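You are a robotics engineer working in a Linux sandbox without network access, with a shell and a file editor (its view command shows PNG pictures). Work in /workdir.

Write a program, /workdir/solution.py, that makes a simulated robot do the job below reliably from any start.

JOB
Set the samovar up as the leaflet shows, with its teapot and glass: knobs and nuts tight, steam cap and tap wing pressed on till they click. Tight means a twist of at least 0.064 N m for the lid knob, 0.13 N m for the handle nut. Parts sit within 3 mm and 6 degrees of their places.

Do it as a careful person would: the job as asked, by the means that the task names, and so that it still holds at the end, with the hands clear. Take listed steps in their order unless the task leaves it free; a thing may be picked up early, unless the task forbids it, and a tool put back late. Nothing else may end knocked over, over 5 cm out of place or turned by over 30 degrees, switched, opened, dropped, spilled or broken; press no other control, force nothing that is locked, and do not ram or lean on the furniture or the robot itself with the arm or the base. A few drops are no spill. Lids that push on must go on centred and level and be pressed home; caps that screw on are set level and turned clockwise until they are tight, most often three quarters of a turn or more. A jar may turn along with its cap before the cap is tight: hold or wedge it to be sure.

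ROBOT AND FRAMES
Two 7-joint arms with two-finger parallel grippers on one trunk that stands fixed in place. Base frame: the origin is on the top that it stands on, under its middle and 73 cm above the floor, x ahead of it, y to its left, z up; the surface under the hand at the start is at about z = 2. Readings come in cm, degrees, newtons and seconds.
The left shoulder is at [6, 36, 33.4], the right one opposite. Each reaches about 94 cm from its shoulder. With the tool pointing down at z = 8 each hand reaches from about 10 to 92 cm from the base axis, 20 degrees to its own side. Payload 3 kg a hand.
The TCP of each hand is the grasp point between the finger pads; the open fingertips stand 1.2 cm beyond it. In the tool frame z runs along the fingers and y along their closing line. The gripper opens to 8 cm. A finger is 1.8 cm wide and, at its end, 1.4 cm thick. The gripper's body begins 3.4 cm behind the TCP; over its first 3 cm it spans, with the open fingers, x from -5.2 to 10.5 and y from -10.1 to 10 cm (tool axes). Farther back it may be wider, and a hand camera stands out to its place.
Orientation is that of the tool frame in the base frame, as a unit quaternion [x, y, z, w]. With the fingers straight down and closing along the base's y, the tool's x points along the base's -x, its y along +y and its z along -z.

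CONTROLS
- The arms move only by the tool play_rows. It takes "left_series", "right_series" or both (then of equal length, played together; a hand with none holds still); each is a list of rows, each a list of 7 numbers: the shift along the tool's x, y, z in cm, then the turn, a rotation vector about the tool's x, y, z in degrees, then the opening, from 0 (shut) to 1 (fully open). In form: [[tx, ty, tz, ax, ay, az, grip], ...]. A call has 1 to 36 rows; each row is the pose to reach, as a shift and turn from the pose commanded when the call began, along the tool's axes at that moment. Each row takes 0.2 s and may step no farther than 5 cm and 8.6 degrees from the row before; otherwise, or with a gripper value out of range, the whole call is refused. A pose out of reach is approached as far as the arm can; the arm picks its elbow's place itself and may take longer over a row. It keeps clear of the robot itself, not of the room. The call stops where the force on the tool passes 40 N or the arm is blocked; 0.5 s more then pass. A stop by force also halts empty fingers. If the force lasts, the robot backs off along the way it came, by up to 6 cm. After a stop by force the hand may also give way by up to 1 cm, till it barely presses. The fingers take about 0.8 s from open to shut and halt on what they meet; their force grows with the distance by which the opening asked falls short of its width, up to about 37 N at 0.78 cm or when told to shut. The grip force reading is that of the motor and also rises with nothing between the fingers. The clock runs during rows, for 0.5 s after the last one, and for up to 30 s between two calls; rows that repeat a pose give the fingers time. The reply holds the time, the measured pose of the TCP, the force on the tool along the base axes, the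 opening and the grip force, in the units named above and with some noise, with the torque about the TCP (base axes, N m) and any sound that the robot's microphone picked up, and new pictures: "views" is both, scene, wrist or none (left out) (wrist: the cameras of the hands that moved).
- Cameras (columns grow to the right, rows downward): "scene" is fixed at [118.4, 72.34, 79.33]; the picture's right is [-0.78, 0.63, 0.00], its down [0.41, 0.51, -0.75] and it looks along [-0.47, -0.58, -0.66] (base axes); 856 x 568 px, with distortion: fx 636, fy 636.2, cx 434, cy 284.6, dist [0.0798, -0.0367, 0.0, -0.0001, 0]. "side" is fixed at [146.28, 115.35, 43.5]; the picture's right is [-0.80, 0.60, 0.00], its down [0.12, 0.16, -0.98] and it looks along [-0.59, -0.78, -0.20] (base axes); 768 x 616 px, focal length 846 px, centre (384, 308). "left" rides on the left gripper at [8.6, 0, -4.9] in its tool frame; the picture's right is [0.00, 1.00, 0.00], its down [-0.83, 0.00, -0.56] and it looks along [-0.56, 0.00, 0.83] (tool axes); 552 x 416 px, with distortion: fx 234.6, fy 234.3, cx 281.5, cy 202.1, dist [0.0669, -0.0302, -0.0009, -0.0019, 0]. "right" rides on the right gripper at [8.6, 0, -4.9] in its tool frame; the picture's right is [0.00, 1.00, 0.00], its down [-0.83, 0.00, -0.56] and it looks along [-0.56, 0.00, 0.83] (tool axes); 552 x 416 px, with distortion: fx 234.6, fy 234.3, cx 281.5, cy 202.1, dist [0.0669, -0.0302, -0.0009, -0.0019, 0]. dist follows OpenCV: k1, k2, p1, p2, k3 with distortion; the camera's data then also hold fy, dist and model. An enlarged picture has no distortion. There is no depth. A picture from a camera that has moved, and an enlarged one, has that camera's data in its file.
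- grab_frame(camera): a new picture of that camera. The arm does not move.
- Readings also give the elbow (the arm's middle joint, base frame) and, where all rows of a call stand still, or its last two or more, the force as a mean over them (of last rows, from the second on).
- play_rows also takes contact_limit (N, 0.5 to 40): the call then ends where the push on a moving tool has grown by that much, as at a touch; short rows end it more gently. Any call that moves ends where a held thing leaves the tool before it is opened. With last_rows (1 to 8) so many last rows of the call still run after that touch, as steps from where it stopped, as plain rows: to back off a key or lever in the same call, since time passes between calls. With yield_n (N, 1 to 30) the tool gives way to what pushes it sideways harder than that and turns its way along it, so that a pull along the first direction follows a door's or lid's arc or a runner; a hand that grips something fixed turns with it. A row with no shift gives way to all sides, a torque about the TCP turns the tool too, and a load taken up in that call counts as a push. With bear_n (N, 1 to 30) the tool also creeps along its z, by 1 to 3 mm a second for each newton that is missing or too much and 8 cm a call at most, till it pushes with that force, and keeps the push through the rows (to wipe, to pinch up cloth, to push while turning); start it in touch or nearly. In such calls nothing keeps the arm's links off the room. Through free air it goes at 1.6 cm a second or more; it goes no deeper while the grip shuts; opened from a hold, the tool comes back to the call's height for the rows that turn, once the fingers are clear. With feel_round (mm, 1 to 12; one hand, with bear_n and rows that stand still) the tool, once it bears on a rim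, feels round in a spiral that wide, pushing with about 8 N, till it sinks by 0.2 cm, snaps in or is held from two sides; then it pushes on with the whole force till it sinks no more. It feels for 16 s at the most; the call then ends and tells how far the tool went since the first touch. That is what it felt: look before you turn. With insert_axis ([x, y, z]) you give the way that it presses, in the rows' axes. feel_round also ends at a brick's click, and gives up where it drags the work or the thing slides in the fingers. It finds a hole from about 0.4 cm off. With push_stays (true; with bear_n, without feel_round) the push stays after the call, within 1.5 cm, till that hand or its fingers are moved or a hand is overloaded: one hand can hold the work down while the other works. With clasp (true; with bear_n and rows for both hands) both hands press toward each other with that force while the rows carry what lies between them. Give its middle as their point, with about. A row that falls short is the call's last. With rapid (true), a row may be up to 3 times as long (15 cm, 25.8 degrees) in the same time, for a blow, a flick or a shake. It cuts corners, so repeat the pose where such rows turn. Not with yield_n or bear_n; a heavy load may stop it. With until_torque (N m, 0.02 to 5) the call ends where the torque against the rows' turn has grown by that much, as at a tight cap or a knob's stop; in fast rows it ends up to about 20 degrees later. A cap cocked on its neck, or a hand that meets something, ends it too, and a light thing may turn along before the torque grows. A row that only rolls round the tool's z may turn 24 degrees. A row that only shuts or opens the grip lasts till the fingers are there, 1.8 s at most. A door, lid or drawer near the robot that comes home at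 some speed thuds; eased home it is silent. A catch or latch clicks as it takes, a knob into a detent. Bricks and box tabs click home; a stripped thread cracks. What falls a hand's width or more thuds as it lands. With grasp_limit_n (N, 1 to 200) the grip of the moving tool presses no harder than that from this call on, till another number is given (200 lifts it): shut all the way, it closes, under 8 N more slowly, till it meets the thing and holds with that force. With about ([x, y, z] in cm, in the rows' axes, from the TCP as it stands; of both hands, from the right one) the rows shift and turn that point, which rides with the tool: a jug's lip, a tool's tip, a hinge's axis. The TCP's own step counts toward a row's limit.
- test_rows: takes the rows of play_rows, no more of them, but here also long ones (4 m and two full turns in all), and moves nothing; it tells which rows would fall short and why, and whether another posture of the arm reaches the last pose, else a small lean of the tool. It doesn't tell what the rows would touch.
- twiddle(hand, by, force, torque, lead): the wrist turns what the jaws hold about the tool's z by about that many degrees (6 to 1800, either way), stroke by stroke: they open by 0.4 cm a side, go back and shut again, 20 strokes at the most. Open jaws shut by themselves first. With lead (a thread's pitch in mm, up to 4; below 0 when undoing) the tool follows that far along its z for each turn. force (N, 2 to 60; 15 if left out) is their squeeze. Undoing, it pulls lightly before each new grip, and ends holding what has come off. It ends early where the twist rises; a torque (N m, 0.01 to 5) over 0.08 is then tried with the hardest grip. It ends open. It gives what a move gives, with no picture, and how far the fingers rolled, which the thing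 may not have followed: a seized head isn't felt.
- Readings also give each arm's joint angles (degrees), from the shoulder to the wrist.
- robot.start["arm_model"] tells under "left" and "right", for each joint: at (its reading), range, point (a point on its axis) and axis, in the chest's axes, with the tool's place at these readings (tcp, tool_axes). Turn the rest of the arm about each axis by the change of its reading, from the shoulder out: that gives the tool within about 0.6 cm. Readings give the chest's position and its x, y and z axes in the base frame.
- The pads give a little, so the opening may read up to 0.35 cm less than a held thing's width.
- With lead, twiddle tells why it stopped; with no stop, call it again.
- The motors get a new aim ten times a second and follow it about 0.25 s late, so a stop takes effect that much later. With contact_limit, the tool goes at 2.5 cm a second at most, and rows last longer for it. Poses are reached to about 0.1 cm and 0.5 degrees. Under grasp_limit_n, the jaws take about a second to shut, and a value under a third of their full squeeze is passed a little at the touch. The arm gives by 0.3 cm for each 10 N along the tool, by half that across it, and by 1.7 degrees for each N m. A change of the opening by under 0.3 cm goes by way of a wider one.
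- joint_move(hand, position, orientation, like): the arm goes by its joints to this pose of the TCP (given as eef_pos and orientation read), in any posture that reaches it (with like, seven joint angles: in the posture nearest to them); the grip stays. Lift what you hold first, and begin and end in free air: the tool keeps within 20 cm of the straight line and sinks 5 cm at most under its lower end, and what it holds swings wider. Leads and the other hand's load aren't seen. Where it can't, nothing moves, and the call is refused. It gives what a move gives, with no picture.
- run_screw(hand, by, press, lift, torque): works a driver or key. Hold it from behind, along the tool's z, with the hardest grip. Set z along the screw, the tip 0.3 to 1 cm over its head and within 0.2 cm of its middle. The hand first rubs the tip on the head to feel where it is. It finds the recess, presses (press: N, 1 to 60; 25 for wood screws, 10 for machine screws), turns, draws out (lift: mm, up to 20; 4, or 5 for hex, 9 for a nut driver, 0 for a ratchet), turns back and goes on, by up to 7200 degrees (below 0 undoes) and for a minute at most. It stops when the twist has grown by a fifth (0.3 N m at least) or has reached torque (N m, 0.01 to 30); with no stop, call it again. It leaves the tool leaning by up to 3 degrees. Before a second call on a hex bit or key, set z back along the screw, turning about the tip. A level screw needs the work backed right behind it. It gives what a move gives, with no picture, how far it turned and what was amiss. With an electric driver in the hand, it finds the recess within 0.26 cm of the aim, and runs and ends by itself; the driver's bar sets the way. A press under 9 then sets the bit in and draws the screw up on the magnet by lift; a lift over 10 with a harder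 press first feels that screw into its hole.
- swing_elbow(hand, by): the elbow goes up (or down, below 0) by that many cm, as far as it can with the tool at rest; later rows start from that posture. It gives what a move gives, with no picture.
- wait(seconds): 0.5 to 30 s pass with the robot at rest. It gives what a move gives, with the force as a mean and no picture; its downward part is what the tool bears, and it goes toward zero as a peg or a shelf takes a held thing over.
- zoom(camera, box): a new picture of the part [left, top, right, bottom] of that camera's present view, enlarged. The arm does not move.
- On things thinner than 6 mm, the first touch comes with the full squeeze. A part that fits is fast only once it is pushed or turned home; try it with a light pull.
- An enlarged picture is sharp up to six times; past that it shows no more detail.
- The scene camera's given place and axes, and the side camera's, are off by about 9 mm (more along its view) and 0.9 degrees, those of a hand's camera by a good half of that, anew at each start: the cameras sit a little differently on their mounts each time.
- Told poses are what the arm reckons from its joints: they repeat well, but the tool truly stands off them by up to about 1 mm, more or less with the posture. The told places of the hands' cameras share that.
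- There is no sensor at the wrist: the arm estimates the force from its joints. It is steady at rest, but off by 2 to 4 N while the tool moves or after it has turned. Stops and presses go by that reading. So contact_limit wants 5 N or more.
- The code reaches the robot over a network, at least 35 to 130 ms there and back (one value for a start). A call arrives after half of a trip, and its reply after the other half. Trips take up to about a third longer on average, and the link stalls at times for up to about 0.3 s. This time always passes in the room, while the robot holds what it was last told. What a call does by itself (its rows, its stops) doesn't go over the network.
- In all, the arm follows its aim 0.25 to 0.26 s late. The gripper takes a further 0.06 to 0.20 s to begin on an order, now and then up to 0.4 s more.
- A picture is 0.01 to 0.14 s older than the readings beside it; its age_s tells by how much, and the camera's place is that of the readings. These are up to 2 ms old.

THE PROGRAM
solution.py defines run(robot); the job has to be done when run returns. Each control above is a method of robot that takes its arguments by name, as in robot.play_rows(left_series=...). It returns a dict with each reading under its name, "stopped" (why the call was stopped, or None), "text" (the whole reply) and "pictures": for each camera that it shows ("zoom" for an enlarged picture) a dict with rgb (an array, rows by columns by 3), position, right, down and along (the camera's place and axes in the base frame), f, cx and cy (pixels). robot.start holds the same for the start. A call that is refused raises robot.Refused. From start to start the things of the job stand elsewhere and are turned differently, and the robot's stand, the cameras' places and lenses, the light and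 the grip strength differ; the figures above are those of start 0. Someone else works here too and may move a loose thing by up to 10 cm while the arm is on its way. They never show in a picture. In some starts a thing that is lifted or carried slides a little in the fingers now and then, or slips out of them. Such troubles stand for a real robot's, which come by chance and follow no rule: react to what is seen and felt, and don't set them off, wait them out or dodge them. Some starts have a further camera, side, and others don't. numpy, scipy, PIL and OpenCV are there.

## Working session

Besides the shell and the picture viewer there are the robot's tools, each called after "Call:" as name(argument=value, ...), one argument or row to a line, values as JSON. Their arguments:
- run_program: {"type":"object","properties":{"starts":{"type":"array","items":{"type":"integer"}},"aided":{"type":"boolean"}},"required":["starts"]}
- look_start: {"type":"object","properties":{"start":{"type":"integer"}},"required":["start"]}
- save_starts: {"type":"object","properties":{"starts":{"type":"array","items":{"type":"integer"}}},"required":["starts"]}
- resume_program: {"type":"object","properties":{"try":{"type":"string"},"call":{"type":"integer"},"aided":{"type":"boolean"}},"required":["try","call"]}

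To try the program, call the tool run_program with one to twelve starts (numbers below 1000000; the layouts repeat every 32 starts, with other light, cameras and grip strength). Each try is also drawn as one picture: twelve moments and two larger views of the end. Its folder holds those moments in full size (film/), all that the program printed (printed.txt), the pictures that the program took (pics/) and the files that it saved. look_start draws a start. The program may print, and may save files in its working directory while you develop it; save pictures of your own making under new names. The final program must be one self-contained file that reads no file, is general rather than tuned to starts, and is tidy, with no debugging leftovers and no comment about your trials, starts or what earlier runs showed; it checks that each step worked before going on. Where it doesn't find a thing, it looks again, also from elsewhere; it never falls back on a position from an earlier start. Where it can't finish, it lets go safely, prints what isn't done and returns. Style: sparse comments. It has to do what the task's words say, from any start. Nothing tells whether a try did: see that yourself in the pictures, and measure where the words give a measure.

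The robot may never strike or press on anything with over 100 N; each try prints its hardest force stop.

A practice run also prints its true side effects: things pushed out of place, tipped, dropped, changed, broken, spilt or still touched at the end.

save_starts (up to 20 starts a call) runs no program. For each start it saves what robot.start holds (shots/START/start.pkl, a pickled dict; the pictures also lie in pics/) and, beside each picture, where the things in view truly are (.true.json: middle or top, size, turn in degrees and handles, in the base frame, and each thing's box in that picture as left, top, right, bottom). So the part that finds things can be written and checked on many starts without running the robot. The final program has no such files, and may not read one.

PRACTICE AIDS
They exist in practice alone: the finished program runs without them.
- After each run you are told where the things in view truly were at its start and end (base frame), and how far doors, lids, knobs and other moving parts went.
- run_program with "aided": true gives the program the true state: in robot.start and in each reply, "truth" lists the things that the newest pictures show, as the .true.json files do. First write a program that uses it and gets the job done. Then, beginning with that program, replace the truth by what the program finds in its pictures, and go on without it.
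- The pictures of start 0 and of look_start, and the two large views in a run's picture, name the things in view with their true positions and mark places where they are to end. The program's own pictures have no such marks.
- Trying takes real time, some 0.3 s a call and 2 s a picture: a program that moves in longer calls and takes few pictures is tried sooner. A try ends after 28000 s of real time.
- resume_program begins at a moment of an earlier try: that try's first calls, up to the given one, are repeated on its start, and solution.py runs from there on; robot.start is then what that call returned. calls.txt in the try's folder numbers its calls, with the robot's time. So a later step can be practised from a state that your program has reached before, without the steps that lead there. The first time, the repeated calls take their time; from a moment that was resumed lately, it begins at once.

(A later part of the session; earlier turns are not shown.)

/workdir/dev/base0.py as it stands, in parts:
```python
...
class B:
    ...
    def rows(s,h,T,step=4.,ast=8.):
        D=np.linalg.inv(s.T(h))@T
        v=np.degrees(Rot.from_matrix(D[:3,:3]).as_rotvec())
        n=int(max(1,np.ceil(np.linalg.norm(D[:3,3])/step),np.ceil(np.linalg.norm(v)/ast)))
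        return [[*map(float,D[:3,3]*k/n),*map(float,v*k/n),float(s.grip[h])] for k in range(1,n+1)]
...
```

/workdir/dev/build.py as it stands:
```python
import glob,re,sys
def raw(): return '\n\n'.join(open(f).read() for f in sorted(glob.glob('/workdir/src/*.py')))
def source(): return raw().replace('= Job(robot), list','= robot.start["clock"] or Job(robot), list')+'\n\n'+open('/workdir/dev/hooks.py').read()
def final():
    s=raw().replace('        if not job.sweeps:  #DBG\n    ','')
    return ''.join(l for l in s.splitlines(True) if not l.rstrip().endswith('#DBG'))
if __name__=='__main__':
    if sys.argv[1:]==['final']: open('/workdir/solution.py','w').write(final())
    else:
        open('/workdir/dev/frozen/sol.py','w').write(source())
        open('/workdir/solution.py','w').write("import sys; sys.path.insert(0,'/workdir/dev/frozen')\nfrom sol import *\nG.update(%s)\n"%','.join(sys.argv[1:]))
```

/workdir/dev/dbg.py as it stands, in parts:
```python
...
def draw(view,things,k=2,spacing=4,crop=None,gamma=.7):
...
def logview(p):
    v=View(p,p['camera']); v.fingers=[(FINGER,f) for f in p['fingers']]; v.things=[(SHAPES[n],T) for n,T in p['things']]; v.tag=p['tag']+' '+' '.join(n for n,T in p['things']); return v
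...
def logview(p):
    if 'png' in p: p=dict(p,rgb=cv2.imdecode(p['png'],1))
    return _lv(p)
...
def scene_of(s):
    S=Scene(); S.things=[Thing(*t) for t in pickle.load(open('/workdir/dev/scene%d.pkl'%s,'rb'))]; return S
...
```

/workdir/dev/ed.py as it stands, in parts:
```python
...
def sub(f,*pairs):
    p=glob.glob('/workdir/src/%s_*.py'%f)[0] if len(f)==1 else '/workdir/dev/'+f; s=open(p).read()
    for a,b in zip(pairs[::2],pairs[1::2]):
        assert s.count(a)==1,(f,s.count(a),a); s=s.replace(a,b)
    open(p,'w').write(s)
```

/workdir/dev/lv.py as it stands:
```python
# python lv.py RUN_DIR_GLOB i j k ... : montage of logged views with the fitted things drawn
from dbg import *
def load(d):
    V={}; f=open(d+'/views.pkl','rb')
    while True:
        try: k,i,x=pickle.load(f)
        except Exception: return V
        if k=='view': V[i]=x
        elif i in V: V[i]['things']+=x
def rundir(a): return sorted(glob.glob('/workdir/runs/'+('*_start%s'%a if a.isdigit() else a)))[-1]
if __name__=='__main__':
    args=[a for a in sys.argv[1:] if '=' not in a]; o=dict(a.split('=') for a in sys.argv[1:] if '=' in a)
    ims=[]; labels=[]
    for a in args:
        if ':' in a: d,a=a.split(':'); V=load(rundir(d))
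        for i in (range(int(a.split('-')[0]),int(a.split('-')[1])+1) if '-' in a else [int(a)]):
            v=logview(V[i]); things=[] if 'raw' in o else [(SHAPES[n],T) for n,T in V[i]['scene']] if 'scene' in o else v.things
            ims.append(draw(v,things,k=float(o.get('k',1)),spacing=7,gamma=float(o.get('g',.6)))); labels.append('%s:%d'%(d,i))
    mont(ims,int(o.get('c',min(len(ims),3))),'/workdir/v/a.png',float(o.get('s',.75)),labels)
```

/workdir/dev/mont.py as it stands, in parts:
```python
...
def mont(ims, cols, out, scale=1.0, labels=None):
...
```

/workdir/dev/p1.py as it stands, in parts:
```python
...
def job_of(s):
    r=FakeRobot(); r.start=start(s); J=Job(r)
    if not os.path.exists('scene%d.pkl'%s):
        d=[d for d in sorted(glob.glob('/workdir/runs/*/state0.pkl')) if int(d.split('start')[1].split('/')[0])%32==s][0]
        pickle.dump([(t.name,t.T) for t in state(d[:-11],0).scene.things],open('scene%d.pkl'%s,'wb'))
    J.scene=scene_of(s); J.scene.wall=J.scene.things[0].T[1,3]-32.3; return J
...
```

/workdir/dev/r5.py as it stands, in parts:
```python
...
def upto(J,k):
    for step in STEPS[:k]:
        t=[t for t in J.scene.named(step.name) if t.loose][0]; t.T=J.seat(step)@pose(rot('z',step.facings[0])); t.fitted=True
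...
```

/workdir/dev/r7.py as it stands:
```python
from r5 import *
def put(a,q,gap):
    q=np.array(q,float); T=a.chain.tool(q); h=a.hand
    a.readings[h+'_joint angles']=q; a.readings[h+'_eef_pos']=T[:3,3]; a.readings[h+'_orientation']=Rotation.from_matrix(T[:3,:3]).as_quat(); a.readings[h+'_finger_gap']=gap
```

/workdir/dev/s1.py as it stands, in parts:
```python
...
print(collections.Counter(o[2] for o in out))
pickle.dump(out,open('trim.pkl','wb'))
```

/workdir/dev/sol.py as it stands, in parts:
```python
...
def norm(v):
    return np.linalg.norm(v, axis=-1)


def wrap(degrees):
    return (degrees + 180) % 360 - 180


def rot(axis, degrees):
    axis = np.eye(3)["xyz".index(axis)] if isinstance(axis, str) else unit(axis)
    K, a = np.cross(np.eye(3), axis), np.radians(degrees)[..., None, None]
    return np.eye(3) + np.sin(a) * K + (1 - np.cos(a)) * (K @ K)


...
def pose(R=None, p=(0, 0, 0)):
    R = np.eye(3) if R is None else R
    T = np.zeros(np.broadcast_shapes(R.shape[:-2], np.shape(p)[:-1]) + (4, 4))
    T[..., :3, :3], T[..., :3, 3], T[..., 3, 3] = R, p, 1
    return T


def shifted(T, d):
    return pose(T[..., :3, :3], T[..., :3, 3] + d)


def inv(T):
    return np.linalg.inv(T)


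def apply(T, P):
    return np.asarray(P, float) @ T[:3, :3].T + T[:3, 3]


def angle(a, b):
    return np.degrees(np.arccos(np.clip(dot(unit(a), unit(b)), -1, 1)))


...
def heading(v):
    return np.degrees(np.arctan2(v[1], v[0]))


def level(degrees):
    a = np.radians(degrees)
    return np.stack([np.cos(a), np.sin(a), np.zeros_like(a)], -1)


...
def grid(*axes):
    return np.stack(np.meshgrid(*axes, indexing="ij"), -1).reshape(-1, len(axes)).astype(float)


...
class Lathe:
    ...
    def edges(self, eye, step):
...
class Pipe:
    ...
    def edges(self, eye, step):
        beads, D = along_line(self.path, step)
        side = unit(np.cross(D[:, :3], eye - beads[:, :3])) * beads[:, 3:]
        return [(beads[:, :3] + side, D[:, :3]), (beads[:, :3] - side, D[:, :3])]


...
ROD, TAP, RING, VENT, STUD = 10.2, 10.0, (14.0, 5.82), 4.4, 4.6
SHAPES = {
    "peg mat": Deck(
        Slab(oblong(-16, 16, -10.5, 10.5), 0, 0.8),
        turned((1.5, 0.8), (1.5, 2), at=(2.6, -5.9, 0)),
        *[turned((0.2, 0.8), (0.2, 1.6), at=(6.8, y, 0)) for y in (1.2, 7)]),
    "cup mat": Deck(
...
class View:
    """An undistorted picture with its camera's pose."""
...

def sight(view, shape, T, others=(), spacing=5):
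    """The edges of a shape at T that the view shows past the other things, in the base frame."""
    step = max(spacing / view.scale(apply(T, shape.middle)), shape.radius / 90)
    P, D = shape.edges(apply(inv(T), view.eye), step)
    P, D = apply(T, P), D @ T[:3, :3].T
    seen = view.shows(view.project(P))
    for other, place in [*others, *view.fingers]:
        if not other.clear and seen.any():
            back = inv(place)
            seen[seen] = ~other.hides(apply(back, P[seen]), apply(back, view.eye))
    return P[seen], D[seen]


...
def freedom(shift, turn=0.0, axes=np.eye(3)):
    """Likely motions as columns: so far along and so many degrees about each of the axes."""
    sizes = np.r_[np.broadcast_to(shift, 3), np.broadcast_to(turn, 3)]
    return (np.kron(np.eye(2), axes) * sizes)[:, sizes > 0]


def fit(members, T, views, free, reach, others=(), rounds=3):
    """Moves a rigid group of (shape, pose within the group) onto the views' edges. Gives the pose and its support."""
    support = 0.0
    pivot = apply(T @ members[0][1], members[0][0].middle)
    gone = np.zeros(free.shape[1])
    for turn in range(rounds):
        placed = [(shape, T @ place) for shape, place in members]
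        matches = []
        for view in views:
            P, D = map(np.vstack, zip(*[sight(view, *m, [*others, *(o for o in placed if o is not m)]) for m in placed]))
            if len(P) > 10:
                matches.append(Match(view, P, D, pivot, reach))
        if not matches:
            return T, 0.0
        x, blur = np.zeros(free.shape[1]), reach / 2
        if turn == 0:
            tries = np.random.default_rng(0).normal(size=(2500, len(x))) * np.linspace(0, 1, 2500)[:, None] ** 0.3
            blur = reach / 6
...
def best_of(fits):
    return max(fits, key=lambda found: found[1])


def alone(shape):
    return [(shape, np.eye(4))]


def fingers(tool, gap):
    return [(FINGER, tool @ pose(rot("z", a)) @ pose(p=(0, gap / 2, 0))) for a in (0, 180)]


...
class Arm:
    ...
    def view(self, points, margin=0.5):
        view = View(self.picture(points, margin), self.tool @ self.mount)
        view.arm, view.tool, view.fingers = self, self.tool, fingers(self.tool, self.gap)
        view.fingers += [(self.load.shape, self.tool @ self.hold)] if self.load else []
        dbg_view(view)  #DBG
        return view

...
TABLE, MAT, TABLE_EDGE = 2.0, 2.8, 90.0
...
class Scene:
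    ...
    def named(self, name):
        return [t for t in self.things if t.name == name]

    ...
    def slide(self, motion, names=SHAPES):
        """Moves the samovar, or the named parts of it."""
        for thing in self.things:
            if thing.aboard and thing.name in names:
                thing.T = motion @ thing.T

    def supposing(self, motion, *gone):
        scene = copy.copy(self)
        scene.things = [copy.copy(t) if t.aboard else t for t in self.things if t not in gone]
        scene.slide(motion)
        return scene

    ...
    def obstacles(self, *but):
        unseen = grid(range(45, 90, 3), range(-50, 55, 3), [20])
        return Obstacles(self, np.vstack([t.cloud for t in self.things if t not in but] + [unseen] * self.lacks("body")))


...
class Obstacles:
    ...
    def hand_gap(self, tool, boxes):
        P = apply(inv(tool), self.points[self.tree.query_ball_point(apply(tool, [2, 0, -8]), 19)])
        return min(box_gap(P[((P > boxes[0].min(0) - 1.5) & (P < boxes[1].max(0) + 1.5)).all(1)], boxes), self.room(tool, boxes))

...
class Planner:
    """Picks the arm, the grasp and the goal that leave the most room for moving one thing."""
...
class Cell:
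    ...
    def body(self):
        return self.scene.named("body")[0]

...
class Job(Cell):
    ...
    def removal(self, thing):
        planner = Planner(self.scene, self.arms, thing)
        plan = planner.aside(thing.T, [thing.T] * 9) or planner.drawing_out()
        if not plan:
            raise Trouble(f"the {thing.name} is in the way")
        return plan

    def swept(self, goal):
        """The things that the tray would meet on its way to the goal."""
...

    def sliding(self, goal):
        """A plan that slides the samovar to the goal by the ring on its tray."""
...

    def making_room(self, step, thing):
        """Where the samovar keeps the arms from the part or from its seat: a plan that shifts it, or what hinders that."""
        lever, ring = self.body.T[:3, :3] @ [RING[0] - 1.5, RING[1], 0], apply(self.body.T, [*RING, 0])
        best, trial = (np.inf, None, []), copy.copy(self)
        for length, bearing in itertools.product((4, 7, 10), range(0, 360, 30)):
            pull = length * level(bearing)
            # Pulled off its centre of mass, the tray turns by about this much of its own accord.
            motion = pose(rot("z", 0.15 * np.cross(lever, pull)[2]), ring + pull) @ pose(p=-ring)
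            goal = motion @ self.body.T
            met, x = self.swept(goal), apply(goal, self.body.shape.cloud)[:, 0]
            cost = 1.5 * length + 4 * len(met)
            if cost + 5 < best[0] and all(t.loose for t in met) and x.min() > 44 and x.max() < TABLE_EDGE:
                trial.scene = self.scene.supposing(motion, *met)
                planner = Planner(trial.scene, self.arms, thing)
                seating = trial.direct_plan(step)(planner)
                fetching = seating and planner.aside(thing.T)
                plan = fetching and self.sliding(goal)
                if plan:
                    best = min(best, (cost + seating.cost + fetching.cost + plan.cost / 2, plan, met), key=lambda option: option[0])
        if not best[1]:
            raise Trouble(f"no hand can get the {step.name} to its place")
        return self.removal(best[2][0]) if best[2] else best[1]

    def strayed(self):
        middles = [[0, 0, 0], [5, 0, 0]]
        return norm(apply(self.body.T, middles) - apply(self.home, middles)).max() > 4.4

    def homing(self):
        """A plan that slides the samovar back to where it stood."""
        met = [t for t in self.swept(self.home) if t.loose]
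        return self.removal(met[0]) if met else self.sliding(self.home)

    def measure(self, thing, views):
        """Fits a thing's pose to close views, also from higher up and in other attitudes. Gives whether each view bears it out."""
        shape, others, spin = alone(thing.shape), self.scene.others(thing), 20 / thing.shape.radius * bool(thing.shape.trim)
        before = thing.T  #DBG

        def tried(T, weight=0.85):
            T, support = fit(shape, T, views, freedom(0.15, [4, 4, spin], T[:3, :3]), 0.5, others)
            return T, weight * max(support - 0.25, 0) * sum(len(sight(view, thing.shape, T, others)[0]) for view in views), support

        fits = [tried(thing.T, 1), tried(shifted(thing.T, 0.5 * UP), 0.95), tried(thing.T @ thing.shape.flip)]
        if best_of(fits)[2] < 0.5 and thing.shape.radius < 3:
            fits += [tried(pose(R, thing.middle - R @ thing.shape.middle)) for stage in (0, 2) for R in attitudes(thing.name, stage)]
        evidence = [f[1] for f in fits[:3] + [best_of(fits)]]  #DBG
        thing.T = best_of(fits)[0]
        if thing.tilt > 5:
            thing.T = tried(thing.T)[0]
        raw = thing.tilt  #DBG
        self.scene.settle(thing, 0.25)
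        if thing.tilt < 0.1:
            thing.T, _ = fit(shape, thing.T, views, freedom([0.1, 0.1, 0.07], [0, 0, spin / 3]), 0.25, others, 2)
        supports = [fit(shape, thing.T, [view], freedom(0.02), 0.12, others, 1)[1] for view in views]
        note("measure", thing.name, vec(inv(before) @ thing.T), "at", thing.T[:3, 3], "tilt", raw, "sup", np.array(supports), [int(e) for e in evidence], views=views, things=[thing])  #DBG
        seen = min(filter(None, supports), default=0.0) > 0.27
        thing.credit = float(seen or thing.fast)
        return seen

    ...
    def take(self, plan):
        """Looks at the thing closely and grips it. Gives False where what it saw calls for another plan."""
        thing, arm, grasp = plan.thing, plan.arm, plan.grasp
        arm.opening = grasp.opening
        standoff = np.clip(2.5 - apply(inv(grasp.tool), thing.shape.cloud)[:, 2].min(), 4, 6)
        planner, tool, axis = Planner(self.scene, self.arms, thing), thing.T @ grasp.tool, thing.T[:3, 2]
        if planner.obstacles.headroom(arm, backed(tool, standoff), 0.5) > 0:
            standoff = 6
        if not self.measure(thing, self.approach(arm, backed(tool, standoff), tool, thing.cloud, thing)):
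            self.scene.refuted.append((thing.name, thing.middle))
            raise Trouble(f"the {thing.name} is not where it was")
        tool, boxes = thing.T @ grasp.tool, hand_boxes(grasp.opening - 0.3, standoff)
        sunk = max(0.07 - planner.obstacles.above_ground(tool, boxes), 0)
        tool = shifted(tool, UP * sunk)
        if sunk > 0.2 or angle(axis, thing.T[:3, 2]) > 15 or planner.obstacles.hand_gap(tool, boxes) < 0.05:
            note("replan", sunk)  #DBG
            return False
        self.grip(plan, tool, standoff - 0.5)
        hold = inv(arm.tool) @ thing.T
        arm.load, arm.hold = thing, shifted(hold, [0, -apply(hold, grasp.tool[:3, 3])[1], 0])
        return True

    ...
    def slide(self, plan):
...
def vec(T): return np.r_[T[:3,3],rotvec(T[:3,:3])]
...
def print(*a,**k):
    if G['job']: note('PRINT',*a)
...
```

```bash
cd /workdir/dev; (timeout 500 python mock.py 10 > /tmp/m10.txt 2>&1 &) ; cat p1.py | head -30; cat r5.py | head -20; cat ../src/f_arm.py
```

```text
# mock planning over saved scenes
from lv import *
def job_of(s):
    r=FakeRobot(); r.start=start(s); J=Job(r)
    if not os.path.exists('scene%d.pkl'%s):
        d=[d for d in sorted(glob.glob('/workdir/runs/*/state0.pkl')) if int(d.split('start')[1].split('/')[0])%32==s][0]
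        pickle.dump([(t.name,t.T) for t in state(d[:-11],0).scene.things],open('scene%d.pkl'%s,'wb'))
    J.scene=scene_of(s); J.scene.wall=J.scene.things[0].T[1,3]-32.3; return J
if __name__=='__main__':
  for s in map(int,sys.argv[1:]):
    J=job_of(s); out=[]; T0=time.time()
    for step in STEPS:
        if not any(t.loose for t in J.scene.named(step.name)): out.append('NO '+step.name); continue
        for k in range(5):
            t0=time.time()
            try: p=J.choose(step); final=p.final
            except Trouble as e: out.append('FAIL %s %s %ds'%(e,[(t.middle.round(1).tolist(),int(t.tilt)) for t in J.scene.named(step.name) if t.loose],time.time()-t0)); t=[t for t in J.scene.named(step.name) if t.loose][0]; t.T=J.seat(step)@pose(rot('z',step.facings[0])); t.fitted=True; break
            dt=time.time()-t0
            if not final or p.cost>5 or dt>5: out.append('%s%s %s%.1f p%d%s'%(p.thing.name,'' if final else ' STAGE(%d>%d)'%(p.thing.tilt,angle(p.goal[:3,2],UP)+.5),p.arm.hand[0],p.cost,p.grasp.pitch,' %ds'%dt if dt>5 else ''))
            p.thing.T=shifted(p.goal,-UP*LET_GO[step.name]*final)
            if final: p.thing.fitted=True; break
            J.scene.drop(p.thing)
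        else: out.append('LOOP'); t=[t for t in J.scene.named(step.name) if t.loose][0]; t.T=J.seat(step)@pose(rot('z',step.facings[0])); t.fitted=True
    print(s,'%ds'%(time.time()-T0),'; '.join(out),flush=True)
from r1 import *
def upto(J,k):
    for step in STEPS[:k]:
        t=[t for t in J.scene.named(step.name) if t.loose][0]; t.T=J.seat(step)@pose(rot('z',step.facings[0])); t.fitted=True
if __name__=='__main__':
  for s,k in((18,9),(18,10),(22,9),(22,10)):
    J=job_of(s); upto(J,k); step=STEPS[k]; t=J.scene.named(step.name)[0]; P=Planner(J.scene,J.arms,t); t0=time.time()
    a=J.direct_plan(step)(P); t1=time.time(); b=P.aside(t.T)
    print(s,step.name,t.middle.round(1),'seat',a and (round(a.cost,1),a.grasp.pitch),'%.1fs'%(t1-t0),'pick',b and (round(b.cost,1),b.grasp.pitch),'%.1fs'%(time.time()-t1))
# ---------------------------------------------------------------- one arm with its hand and camera

class Trouble(Exception):
    """A step did not work out."""


class Moved(Trouble):
    """The samovar no longer stands where it was measured."""


SETBACKS = (Trouble, ValueError, IndexError, cv2.error)


class Arm:
    def __init__(self, robot, hand):
        self.robot, self.hand, self.readings = robot, hand, dict(robot.start)
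        self.chain = Chain(hand, robot.start)
        self.side = 1 if hand == "left" else -1
        self.lens = robot.start["pictures"][hand]
        self.mount = inv(self.tool) @ told_camera(self.lens)
        self.opening = self.gap
        self.load, self.hold, self.balks = None, None, 0

    def read(self, name):
        return np.array(self.readings[f"{self.hand}_{name}"], float)

    @property
    def tool(self):
        return pose(Rotation.from_quat(self.read("orientation")).as_matrix(), self.read("eef_pos"))

    @property
    def gap(self):
        return float(self.read("finger_gap"))

    @property
    def joints(self):
        return self.read("joint angles")

    @property
    def force(self):
        return self.read("wrist_force")

    def call(self, control, **arguments):
        try:
            reply = getattr(self.robot, control)(**arguments)
        except self.robot.Refused as refusal:
            raise Trouble(f"{control} was refused: {refusal}")
        self.readings.update(reply)
        if self.load and self.load.name in CLICKING and any(sound in str(reply.get("heard")) for sound in ("snap", "click")):
            self.load.fast = True
        dbg_call(self, control, arguments, reply)  #DBG
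        return reply

    def play(self, poses, **options):
        """Goes through the poses, a row each."""
        origin = self.tool
        for first in range(0, len(poses), 36):
            chunk = np.array(poses[first:first + 36])
            steps = inv(origin) @ chunk
            rows = np.c_[steps[:, :3, 3], rotvec(steps[:, :3, :3]), np.full(len(chunk), np.clip(self.opening / 8, 0, 1))]
            reply = self.call("play_rows", **{f"{self.hand}_series": rows.round(4).tolist()}, **options)
            origin = chunk[-1]
            if self.load and self.opening == 0 and (self.gap < 0.1 or "left the tool" in str(reply["stopped"])):
                self.lose(chunk[max(self.nearest(chunk) - 4, 0)])
            if reply["stopped"]:
                break
        return reply

    def nearest(self, poses):
        return np.abs(poses - self.tool).sum((1, 2)).argmin()

    def lose(self, tool):
        """Notes that the load has most likely fallen from this pose."""
        thing, self.load = self.load, None
        thing.T, thing.credit = tool @ self.hold, 0.0
        thing.T[2, 3] = MAT
        raise Trouble(f"the {thing.name} slipped out of the fingers")

    def move(self, *goals, step=3.0, **options):
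        rows = paced([self.tool, *goals], step)
        return self.play([*rows, rows[-1]], **options)

    def reach(self, *goals, step=3.0, slack=0.4):
        """Moves through free air, and makes sure of arriving."""
        trail = np.array([self.tool, *paced([self.tool, *goals], 1.5)])
        for path in (goals, goals[-1:]):
            stop = self.move(*path, step=step)["stopped"]
            if stop:
                break
            miss = inv(goals[-1]) @ self.tool
            if norm(miss[:3, 3]) < slack and norm(rotvec(miss[:3, :3])) < 4 * slack:
                return
            note("short", vec(miss), self.read("joint angles"))  #DBG
        self.move(*trail[self.nearest(trail)::-1][:8], step=1.5)
        raise Trouble(f"the {self.hand} arm was held up")

    def take_posture(self, q):
        tool = self.chain.tool(q)
        self.call("joint_move", hand=self.hand, position=tool[:3, 3].tolist(), like=q.tolist(),
                  orientation=Rotation.from_matrix(tool[:3, :3]).as_quat().tolist())

    def jaws(self, opening, squeeze=200):
        self.opening = opening
        return self.play([self.tool], grasp_limit_n=squeeze)

    def stroke(self, turn, goal):
        """Turns what stands between the jaws, opens them and rolls back to the goal."""
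        step = inv(self.tool) @ goal
        legs = [(0, turn, 0)] * bool(turn) + [(turn, heading(step[:3, 0]), self.opening / 8)]
        rows = np.array([(0, 0, 0, 0, 0, roll, grip) for a, b, grip in legs for roll in (*np.linspace(a, b, 2 + int(abs(b - a) / 23.5)), b)])
        rows[-1, :6] = *step[:3, 3], *rotvec(step[:3, :3])
        self.call("play_rows", **{f"{self.hand}_series": rows.round(4).tolist()})

    def frames(self, tool, points):
        """Which of the points the camera has in its picture, above the fingers."""
        x, y, z = apply(inv(tool @ self.mount), points).T
        return (np.abs(x) < 1.05 * z) & (y > -0.8 * z) & (y < 0.3 * z)

    def picture(self, points, margin):
        """An enlarged picture that frames the points."""
        lens, size = self.lens, np.array(self.lens["rgb"].shape[1::-1], float)
        points = (np.reshape(points, (-1, 1, 3)) + margin * np.r_[np.eye(3), -np.eye(3)]).reshape(-1, 3)
        rays = apply(inv(self.tool @ self.mount), points)
        rays = np.clip(rays[:, :2] / np.maximum(rays[:, 2:], 0.1), -1.2, 1.2)
        bulge = np.polyval([*lens["dist"][1::-1], 1], dot(rays, rays))
        uv = np.clip(rays * bulge[:, None] * lens["f"] + [lens["cx"], lens["cy"]], 0, size)
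        half = size / 2 * np.clip(((np.ptp(uv, axis=0) + 8) / size).max(), 1 / 6, 1)
        middle = np.clip((uv.min(0) + uv.max(0)) / 2, half, size - half)
        if half[0] > 0.45 * size[0]:
            return self.call("grab_frame", camera=self.hand)["pictures"][self.hand]
        return self.call("zoom", camera=self.hand, box=np.r_[middle - half, middle + half].round(2).tolist())["pictures"]["zoom"]

    def view(self, points, margin=0.5):
        view = View(self.picture(points, margin), self.tool @ self.mount)
        view.arm, view.tool, view.fingers = self, self.tool, fingers(self.tool, self.gap)
        view.fingers += [(self.load.shape, self.tool @ self.hold)] if self.load else []
        dbg_view(view)  #DBG
        return view

    def calibrate(self):
        """Finds how the camera sits on its mount from how it sees the fingers."""
        support = 0.0
        for opening, spread in ((8.0, 1.1), (8.0, 0.3), (3.0, 0.0)):
            if abs(self.gap - opening) > 0.1:
                self.jaws(opening)
            pair = fingers(np.eye(4), self.gap)
            clouds = [apply(self.tool @ place, FINGER.cloud) for _, place in pair]
            pictures = [self.picture(clouds, 9)] if spread > 1 else [self.picture(cloud, 0.2 + spread) for cloud in clouds]
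            views = [View(picture, self.mount) for picture in pictures]
            starts = pose(p=np.unique(spread * grid(*[[-1, 0, 1]] * 3), axis=0))
            seen, _ = best_of(fit(pair, T, views, freedom(0.1 + spread / 3), 0.2 + spread * 0.7, rounds=2) for T in starts)
            seen, support = fit(pair, seen, views, freedom(0.15, 0.5), 0.3)
            self.mount = inv(seen) @ self.mount
        return support > 0.42


def between(a, b, t):
    turn = Rotation.from_rotvec(np.multiply.outer(t, rotvec(a[:3, :3].T @ b[:3, :3])), degrees=True)
    return pose(a[:3, :3] @ turn.as_matrix(), a[:3, 3] + np.multiply.outer(t, b[:3, 3] - a[:3, 3]))


def paced(poses, step, turn=8.2):
    """Rows along a chain of poses that start and end gently and linger at its corners."""
    poses = np.repeat(poses, 2, axis=0)[1:-1]
    legs = inv(poses[:-1]) @ poses[1:]
    lengths = np.maximum(norm(legs[:, :3, 3]) / step, norm(rotvec(legs[:, :3, :3])) / turn) + 1e-6
    velocities = np.diff(poses[:, :3, 3], axis=0)[::2] / lengths[::2, None]
    lengths[1::2] += norm(np.diff(velocities, axis=0)) / step
    ends = np.cumsum(lengths)
    weights = np.r_[0.5, np.ones(int(ends[-1])), 0.5]
    marks = np.cumsum(weights) / weights.sum() * ends[-1]
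    legs = np.minimum(np.searchsorted(ends, marks), len(ends) - 1)
    return [between(poses[i], poses[i + 1], 1 - (ends[i] - s) / lengths[i]) for i, s in zip(legs, marks)]


def backed(tool, distance):
    return tool @ pose(p=(0, 0, -distance))
```

```bash
cd /workdir/dev; cat > s2.py <<'EOF'
from lv import *
import json
D=pickle.load(open('trim.pkl','rb'))
def parts(shape):
    out=[]
    for solids in (shape.trim,shape.core):
        s=copy.copy(shape); k=[shape.solids.index(x) for x in solids]; s.solids=solids; s.boxes=[shape.boxes[i] for i in k]; out.append(s)
    return out
def scan(name,T,views,others,turns):
    trim,core=parts(SHAPES[name]); spin=20/SHAPES[name].radius; out=[]
    for a in turns:
        S,sup=fit(alone(trim),T@pose(rot('z',a)),views,freedom(0.03,[0,0,spin],T[:3,:3]),0.5,[*others,(core,T)],2)
        n=sum(len(sight(v,trim,S,[*others,(core,T)])[0]) for v in views)
        out.append((wrap(vec(inv(T)@S)[5]),sup,n))
    return np.array(out)
if __name__=='__main__':
    name=sys.argv[1]; R=[]
    for run,i,n,T,vs in D:
        if n!=name: continue
        views=[logview(v) for v in vs]; others=[(SHAPES[m],S) for m,S in vs[1]['scene'] if m!=n]
        t=time.time(); r=scan(n,T,views,others,np.arange(0,360,10. if n=='lid' else 15)); R.append((run,i,T[2,3],r,time.time()-t))
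    pickle.dump(R,open('scan_%s.pkl'%name,'wb'))
EOF
time python s2.py lid; cat /tmp/m10.txt | cut -c1-900
cat > s3.py <<'EOF'
import pickle,numpy as np,sys
R=pickle.load(open('scan_%s.pkl'%sys.argv[1],'rb')); rows=[]
for run,i,z,r,t in R:
    far=np.abs(r[:,0])>12; e=(r[:,1]-.15)*r[:,2]; k=np.where(far,e,-1e9).argmax(); j=np.where(far,r[:,1],-1).argmax()
    rows.append((e[k]/e[0],'%s %d z%.1f true sup %.2f n%d | rival(e) %d sup %.2f n%d | rival(s) %d %.2f n%d  %.1fs'%(run,i,z,*r[0,1:],*r[k],*r[j],t)))
for q,s in sorted(rows,key=lambda x:-abs(x[0]))[:14]: print('%.2f'%q,s)
print(np.percentile([x[0] for x in rows],[10,50,90]))
EOF
python s3.py lid
```

```text
0.67 037_start56 59 z17.7 true sup 0.39 n128 | rival(e) -179 sup 0.24 n215 | rival(s) -179 0.24 n215  1.0s
0.65 037_start90 52 z17.8 true sup 0.38 n126 | rival(e) -179 sup 0.26 n167 | rival(s) -179 0.26 n167  0.9s
0.63 028_start27 47 z2.7 true sup 0.45 n229 | rival(e) 179 sup 0.34 n219 | rival(s) 179 0.34 n219  1.2s
0.62 041_start11265 54 z17.7 true sup 0.42 n173 | rival(e) -179 sup 0.29 n218 | rival(s) -179 0.29 n218  1.0s
0.57 028_start24 52 z17.8 true sup 0.39 n144 | rival(e) -175 sup 0.25 n203 | rival(s) -175 0.25 n203  1.1s
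0.56 035_start64 47 z2.8 true sup 0.48 n197 | rival(e) -179 sup 0.32 n206 | rival(s) -179 0.32 n206  1.1s
0.53 028_start24 47 z2.8 true sup 0.46 n215 | rival(e) -179 sup 0.34 n182 | rival(s) -179 0.34 n182  1.2s
0.52 030_start48 47 z2.8 true sup 0.49 n217 | rival(e) -179 sup 0.33 n216 | rival(s) -179 0.33 n216  1.3s
0.52 025_start8 47 z2.8 true sup 0.45 n207 | rival(e) 179 sup 0.31 n206 | rival(s) 179 0.31 n206  1.1s
0.52 037_start90 47 z2.5 true sup 0.37 n220 | rival(e) -179 sup 0.27 n219 | rival(s) -179 0.27 n219  1.0s
0.51 036_start55 54 z17.8 true sup 0.51 n174 | rival(e) -179 sup 0.30 n218 | rival(s) -179 0.30 n218  1.0s
0.50 029_start10 54 z17.8 true sup 0.51 n215 | rival(e) -179 sup 0.45 n130 | rival(s) -179 0.45 n130  1.2s
0.50 037_start46 47 z2.9 true sup 0.46 n216 | rival(e) -179 sup 0.31 n218 | rival(s) -179 0.31 n218  1.1s
0.50 026_start25 91 z2.8 true sup 0.47 n215 | rival(e) 179 sup 0.31 n216 | rival(s) 179 0.31 n216  1.1s
[0.26776517 0.38184636 0.51570674]
real	1m41.134s
user	1m39.673s
sys	0m0.493s
```

```bash
cd /workdir/dev; cat /tmp/m10.txt | cut -c1-900; (python s2.py teapot & python s2.py holder; wait); python s3.py teapot | sed -n '1,5p;$p'; python s3.py holder | sed -n '1,7p;$p'; cat /tmp/m10.txt | cut -c1-900
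```

```text
10 121s sim 1019 calls 525 jm 59: tube(89>180) r5 p-45; knob(0>0) r5 p-15; grip(0>0) r6 p45; nut(0>0) r6 p-7; body(0>0) l15 p30 37s; LOOK[9. 5. 2.]; nut(0>6) l12 p45; strainer(80>90) l14 p-82; body(0>0) l15 p30; LOOK[0. 0. 0.]; strainer(82>0) r6 p60; holder(21>0) l5 p30 
0.38 035_start64 143 z2.8 true sup 0.65 n137 | rival(e) 178 sup 0.34 n140 | rival(s) 178 0.34 n140  0.7s
0.36 031_start52 140 z2.8 true sup 0.48 n153 | rival(e) 178 sup 0.28 n141 | rival(s) 178 0.28 n141  0.7s
0.33 041_start13334 205 z2.8 true sup 0.55 n142 | rival(e) 178 sup 0.29 n135 | rival(s) 178 0.29 n135  0.7s
0.33 029_start4 168 z2.8 true sup 0.60 n140 | rival(e) -177 sup 0.31 n129 | rival(s) -177 0.31 n129  0.7s
0.28 036_start62 131 z24.6 true sup 0.57 n186 | rival(e) 178 sup 0.28 n169 | rival(s) 178 0.28 n169  0.7s
[-0.01912355  0.09157374  0.25387142]
0.77 025_start8 121 z2.5 true sup 0.34 n141 | rival(e) -61 sup 0.28 n165 | rival(s) -61 0.28 n165  0.9s
0.56 025_start8 127 z2.5 true sup 0.38 n158 | rival(e) -61 sup 0.28 n165 | rival(s) -61 0.28 n165  0.9s
0.53 025_start8 124 z2.5 true sup 0.39 n149 | rival(e) -63 sup 0.26 n166 | rival(s) -63 0.26 n166  0.9s
0.44 037_start35 176 z2.6 true sup 0.35 n148 | rival(e) -61 sup 0.24 n148 | rival(s) -61 0.24 n148  0.9s
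0.34 026_start14 157 z2.8 true sup 0.48 n114 | rival(e) -28 sup 0.24 n143 | rival(s) -28 0.24 n143  0.6s
0.34 037_start56 218 z2.8 true sup 0.57 n155 | rival(e) -20 sup 0.29 n160 | rival(s) -20 0.29 n160  0.6s
-0.33 031_start51 159 z2.0 true sup 0.47 n137 | rival(e) 139 sup 0.04 n130 | rival(s) 90 0.05 n183  0.6s
[-0.12125295  0.01144058  0.25893554]
10 121s sim 1019 calls 525 jm 59: tube(89>180) r5 p-45; knob(0>0) r5 p-15; grip(0>0) r6 p45; nut(0>0) r6 p-7; body(0>0) l15 p30 37s; LOOK[9. 5. 2.]; nut(0>6) l12 p45; strainer(80>90) l14 p-82; body(0>0) l15 p30; LOOK[0. 0. 0.]; strainer(82>0) r6 p60; holder(21>0) l5 p30 
```

```bash
cd /workdir; rm -rf src_bak042; cp -r src src_bak042; cd dev; cat ed.py; python - <<'EOF'
from ed import sub
sub('e','''def sight(view, shape, T, others=(), spacing=5):''','''def sight(view, shape, T, others=(), spacing=5, solids=None):''',
 '''P, D = shape.edges(apply(inv(T), view.eye), step)''','''P, D = shape.edges(apply(inv(T), view.eye), step, solids)''',
 '''def fit(members, T, views, free, reach, others=(), rounds=3):''','''def fit(members, T, views, free, reach, others=(), rounds=3, solids=None):''',
 '''[*others, *(o for o in placed if o is not m)]) for m in placed]))''','''[*others, *(o for o in placed if o is not m)], solids=solids) for m in placed]))''',
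 '''def fingers(tool, gap):''','''def facing(shape, T, views, others):
    """The turn of T about its own axis at which the views show the shape's posts, handle or spout."""
    def tried(turn):
        S, support = fit(alone(shape), T @ pose(rot("z", turn)), views, freedom(0.03, [0, 0, 4], T[:3, :3]), 0.5, others, 2, shape.trim)
        evidence = max(support - 0.15, 0) * sum(len(sight(view, shape, S, others, solids=shape.trim)[0]) for view in views)
        return (S, 0.8 * evidence * (support > 0.27)) if turn else (T, evidence)

    return best_of(map(tried, range(0, 360, 10)))[0]


def fingers(tool, gap):''')
sub('k','''        thing.T = best_of(fits)[0]
        if thing.tilt > 5:''','''        thing.T, _, support = best_of(fits)
        if thing.shape.trim and thing.shape.radius > 3 and support > 0.27:
            thing.T = facing(thing.shape, thing.T, views, others)
        if thing.tilt > 5:''',
 '''planner, tool, axis = Planner(self.scene, self.arms, thing), thing.T @ grasp.tool, thing.T[:3, 2]''',
 '''planner, tool, axes = Planner(self.scene, self.arms, thing), thing.T @ grasp.tool, thing.T[:3, :3].T''',
 '''        if sunk > 0.2 or angle(axis, thing.T[:3, 2]) > 15 or planner.obstacles.hand_gap(tool, boxes) < 0.05:''',
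 '''        if sunk > 0.2 or (angle(axes, thing.T[:3, :3].T) > [25, 25, 15]).any() or planner.obstacles.hand_gap(tool, boxes) < 0.05:''',
 '''    def making_room(self, step, thing):
        """Where the samovar keeps the arms from the part or from its seat: a plan that shifts it, or what hinders that."""
        lever, ring = self.body.T[:3, :3] @ [RING[0] - 1.5, RING[1], 0], apply(self.body.T, [*RING, 0])
        best, trial = (np.inf, None, []), copy.copy(self)
        for length, bearing in itertools.product((4, 7, 10), range(0, 360, 30)):
            pull = length * level(bearing)
            # Pulled off its centre of mass, the tray turns by about this much of its own accord.
            motion = pose(rot("z", 0.15 * np.cross(lever, pull)[2]), ring + pull) @ pose(p=-ring)
            goal = motion @ self.body.T
            met, x = self.swept(goal), apply(goal, self.body.shape.cloud)[:, 0]
            cost = 1.5 * length + 4 * len(met)
            if cost + 5 < best[0] and all(t.loose for t in met) and x.min() > 44 and x.max() < TABLE_EDGE:
                trial.scene = self.scene.supposing(motion, *met)
''','''    def pulls(self):
        """Pulls on the tray's ring that only loose things hinder: the length of each, where it takes the samovar, and those things."""
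        lever, ring = self.body.T[:3, :3] @ [RING[0] - 1.5, RING[1], 0], apply(self.body.T, [*RING, 0])
        for length, bearing in itertools.product((4, 7, 10), range(0, 360, 30)):
            pull = length * level(bearing)
            # Pulled off its centre of mass, the tray turns by about this much of its own accord.
            goal = pose(rot("z", 0.15 * np.cross(lever, pull)[2]), ring + pull) @ shifted(self.body.T, -ring)
            met, x = self.swept(goal), apply(goal, self.body.shape.cloud)[:, 0]
            if all(t.loose for t in met) and x.min() > 44 and x.max() < TABLE_EDGE:
                yield length, goal, met

    def making_room(self, step, thing):
        """Where the samovar keeps the arms from the part or from its seat: a plan that shifts it, or what hinders that."""
        best, trial = (np.inf, None, []), copy.copy(self)
        for length, goal, met in self.pulls():
            cost = 1.5 * length + 4 * len(met)
            if cost + 5 < best[0]:
                trial.scene = self.scene.supposing(goal @ inv(self.body.T), *met)
''',
 '''    def strayed(self):
        middles = [[0, 0, 0], [5, 0, 0]]
        return norm(apply(self.body.T, middles) - apply(self.home, middles)).max() > 4.4

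    def homing(self):
        """A plan that slides the samovar back to where it stood."""
        met = [t for t in self.swept(self.home) if t.loose]
        return self.removal(met[0]) if met else self.sliding(self.home)
''','''    def from_home(self, T):
        """How far a pose of the body is from where it stood, with six degrees counted as a centimetre."""
        middles = [[0, 0, 0], [5, 0, 0]]
        return max(*norm(apply(T, middles) - apply(self.home, middles)), angle(T[:3, 0], self.home[:3, 0]) / 6)

    def strayed(self):
        return self.from_home(self.body.T) > 4.4

    def homing(self):
        """A plan that slides the samovar back to where it stood, or else nearer to there."""
        ways = [(0, self.home, [t for t in self.swept(self.home) if t.loose]), *self.pulls()]
        for _, goal, met in sorted(ways, key=lambda way: self.from_home(way[1])):
            plan = self.from_home(goal) < self.from_home(self.body.T) - 1.5 and (self.removal(met[0]) if met else self.sliding(goal))
            if plan:
                return plan
        return None
''')
EOF
cat > s4.py <<'EOF'
from lv import *
import json
print({n:round(SHAPES[n].radius,2) for n in ('lid','teapot','holder','wing')})
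D=pickle.load(open('trim.pkl','rb')); rng=np.random.default_rng(1); bad=0
for run,i,n,T,vs in D[::4]:
    views=[logview(v) for v in vs]; others=[(SHAPES[m],S) for m,S in vs[1]['scene'] if m!=n]
    a=rng.choice([0,90,180,270,rng.uniform(15,345)]); a+=rng.normal()*3*bool(a)
    e=vec(inv(T)@facing(SHAPES[n],T@pose(rot('z',a)),views,others))
    if abs(e[5])>2 or norm(e[:3])>.1: print(run,i,n,round(a),e); bad+=1
print('bad',bad,'of',len(D[::4]))
EOF
(python s4.py > /tmp/s4.txt 2>&1 &)
cat > s5.py <<'EOF'
from r7 import *
for k in (9,11,15):
    J=job_of(10); upto(J,k); J.home=J.body.T
    J.scene.slide(pose(rot('z',191.5),(67.0,1.3,2))@inv(J.body.T))
    print(k,'home',J.home[:2,3],heading(J.home[:3,0]),J.from_home(J.body.T))
    for _ in range(4):
        if not J.strayed(): break
        t=time.time(); p=J.homing(); print('  ',p and (p.thing.name,p.arm.hand,round(p.cost,1),p.goal[:2,3],round(heading(p.goal[:3,0])),round(J.from_home(p.goal),1)),'%.0fs'%(time.time()-t))
        if not p: break
        if p.thing is J.body: J.scene.slide(p.goal@inv(J.body.T))
        else: p.thing.T=p.goal
EOF
timeout 500 python s5.py 2>&1 | cut -c1-200; sleep 20; cat /tmp/s4.txt | cut -c1-200 | tail
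```

```text
import glob
def sub(f,*pairs):
    p=glob.glob('/workdir/src/%s_*.py'%f)[0] if len(f)==1 else '/workdir/dev/'+f; s=open(p).read()
    for a,b in zip(pairs[::2],pairs[1::2]):
        assert s.count(a)==1,(f,s.count(a),a); s=s.replace(a,b)
    open(p,'w').write(s)
9 home [72.468  6.007] 179.4406388249857 7.8680798924069375
   ('strainer', 'left', np.float64(13.7), array([ 60.2  , -20.778]), -90, np.float64(32.5)) 1s
   ('body', 'left', np.float64(19.4), array([71.292,  6.054]), -174, np.float64(1.3)) 4s
11 home [72.468  6.007] 179.4406388249857 7.8680798924069375
   ('strainer', 'left', np.float64(14.0), array([ 60.2  , -20.778]), -90, np.float64(32.5)) 1s
   ('body', 'left', np.float64(19.4), array([71.292,  6.054]), -174, np.float64(1.3)) 4s
15 home [72.468  6.007] 179.4406388249857 7.8680798924069375
   ('body', 'left', np.float64(19.4), array([71.292,  6.054]), -174, np.float64(1.3)) 4s
```

```bash
cd /workdir/dev; sleep 45; cat /tmp/s4.txt | cut -c1-200 | tail; cat > s6.py <<'EOF'
from lv import *
import json
def pic(n):
    f='/workdir/runs/042_start21193/pics/%d_zoom'%n; c=json.load(open(f+'.json')); c['rgb']=cv2.imread(f+'.png')[...,::-1].copy(); return View(c)
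S=scene_of(9); T=S.named('lid')[0].T; sh=SHAPES['lid']; views=[pic(149),pic(151)]
for v in views:
    A,s=best_of(fit(alone(sh),shifted(T,d),[v],freedom(.4,[2,2,3]),1.0) for d in grid([-.6,0,.6],[-.6,0,.6],[0])); v.camera=T@inv(A)@v.camera; print(vec(inv(T)@A),s)
for a in (0,90,180,270,37): print(a,vec(inv(T)@facing(sh,T@pose(rot('z',a)),views,[])))
mont([draw(v,[(sh,T)],k=1,spacing=7) for v in views],2,'/workdir/v/a.png',1,['149','151'])
EOF
python s6.py; cat /tmp/s4.txt | cut -c1-200 | tail
```

```text
{'lid': np.float64(6.03), 'teapot': np.float64(6.81), 'holder': np.float64(4.22), 'wing': np.float64(2.21)}
bad 0 of 79
[-0.199  0.433  0.197  0.481 -0.75  -0.099] 0.580447852945849
[-0.172  0.38   0.136  0.608 -0.434  0.064] 0.5696461339095532
0 [ 0.  0. -0. -0.  0. -0.]
90 [ 0.005  0.007  0.005 -0.    -0.    -0.104]
180 [ 0.005  0.007  0.005 -0.    -0.    -0.104]
270 [ 0.005  0.007  0.005 -0.     0.    -0.104]
37 [ 0.006  0.008  0.005  0.     0.    -0.125]
{'lid': np.float64(6.03), 'teapot': np.float64(6.81), 'holder': np.float64(4.22), 'wing': np.float64(2.21)}
bad 0 of 79
```

View /workdir/v/a.png

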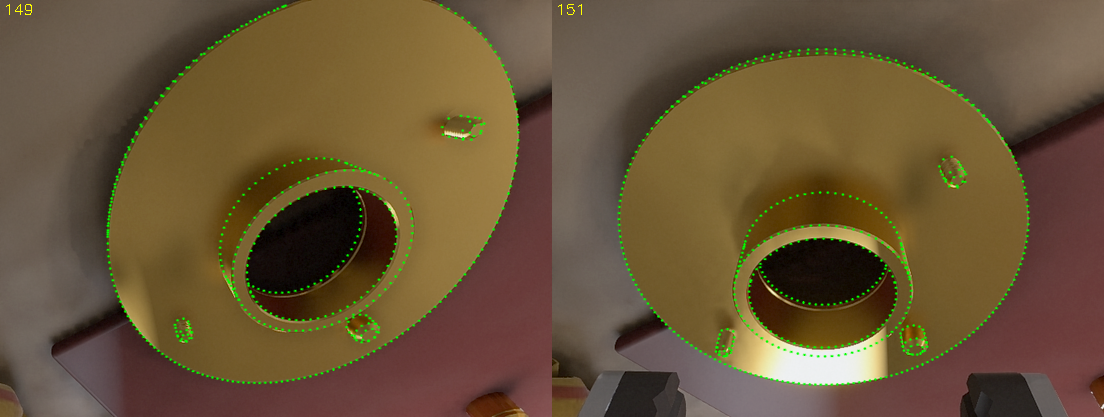

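```bash
cd /workdir/dev; (timeout 400 python mock.py 10 > /tmp/ma.txt 2>&1 & timeout 400 python mock.py 4 > /tmp/mb.txt 2>&1; wait); cut -c1-700 /tmp/ma.txt /tmp/mb.txt | tail; python build.py final; cd ..; python -m pyflakes solution.py 2>&1 | head; python -c "import solution"; grep -n "DBG\|note(\|dbg_\|G\[" solution.py | grep -v RING | head; diff dev/final_042.py solution.py | grep -c '^[<>]'; ls runs/042_start20001/film
```

```text
10 108s sim 1019 calls 525 jm 59: tube(89>180) r5 p-45; knob(0>0) r5 p-15; grip(0>0) r6 p45; nut(0>0) r6 p-7; body(0>0) l15 p30 31s; LOOK[9. 5. 2.]; nut(0>6) l12 p45; strainer(80>90) l14 p-82; body(0>0) l15 p30; LOOK[0. 0. 0.]; strainer(82>0) r6 p60; holder(21>0) l5 p30 
4 85s sim 840 calls 417 jm 35: nut(91>90) r25 p-105; nut(90>12) r8 p60; body(0>0) r7 p-10 36s; LOOK[ 3. -0. -7.]; nut(0>0) r9 p45 
python3.13: No module named pyflakes
63
00_0s.png
01_37s.png
02_107s.png
03_151s.png
04_209s.png
05_297s.png
06_418s.png
07_594s.png
08_822s.png
09_965s.png
10_1130s.png
11_1309s.png
```

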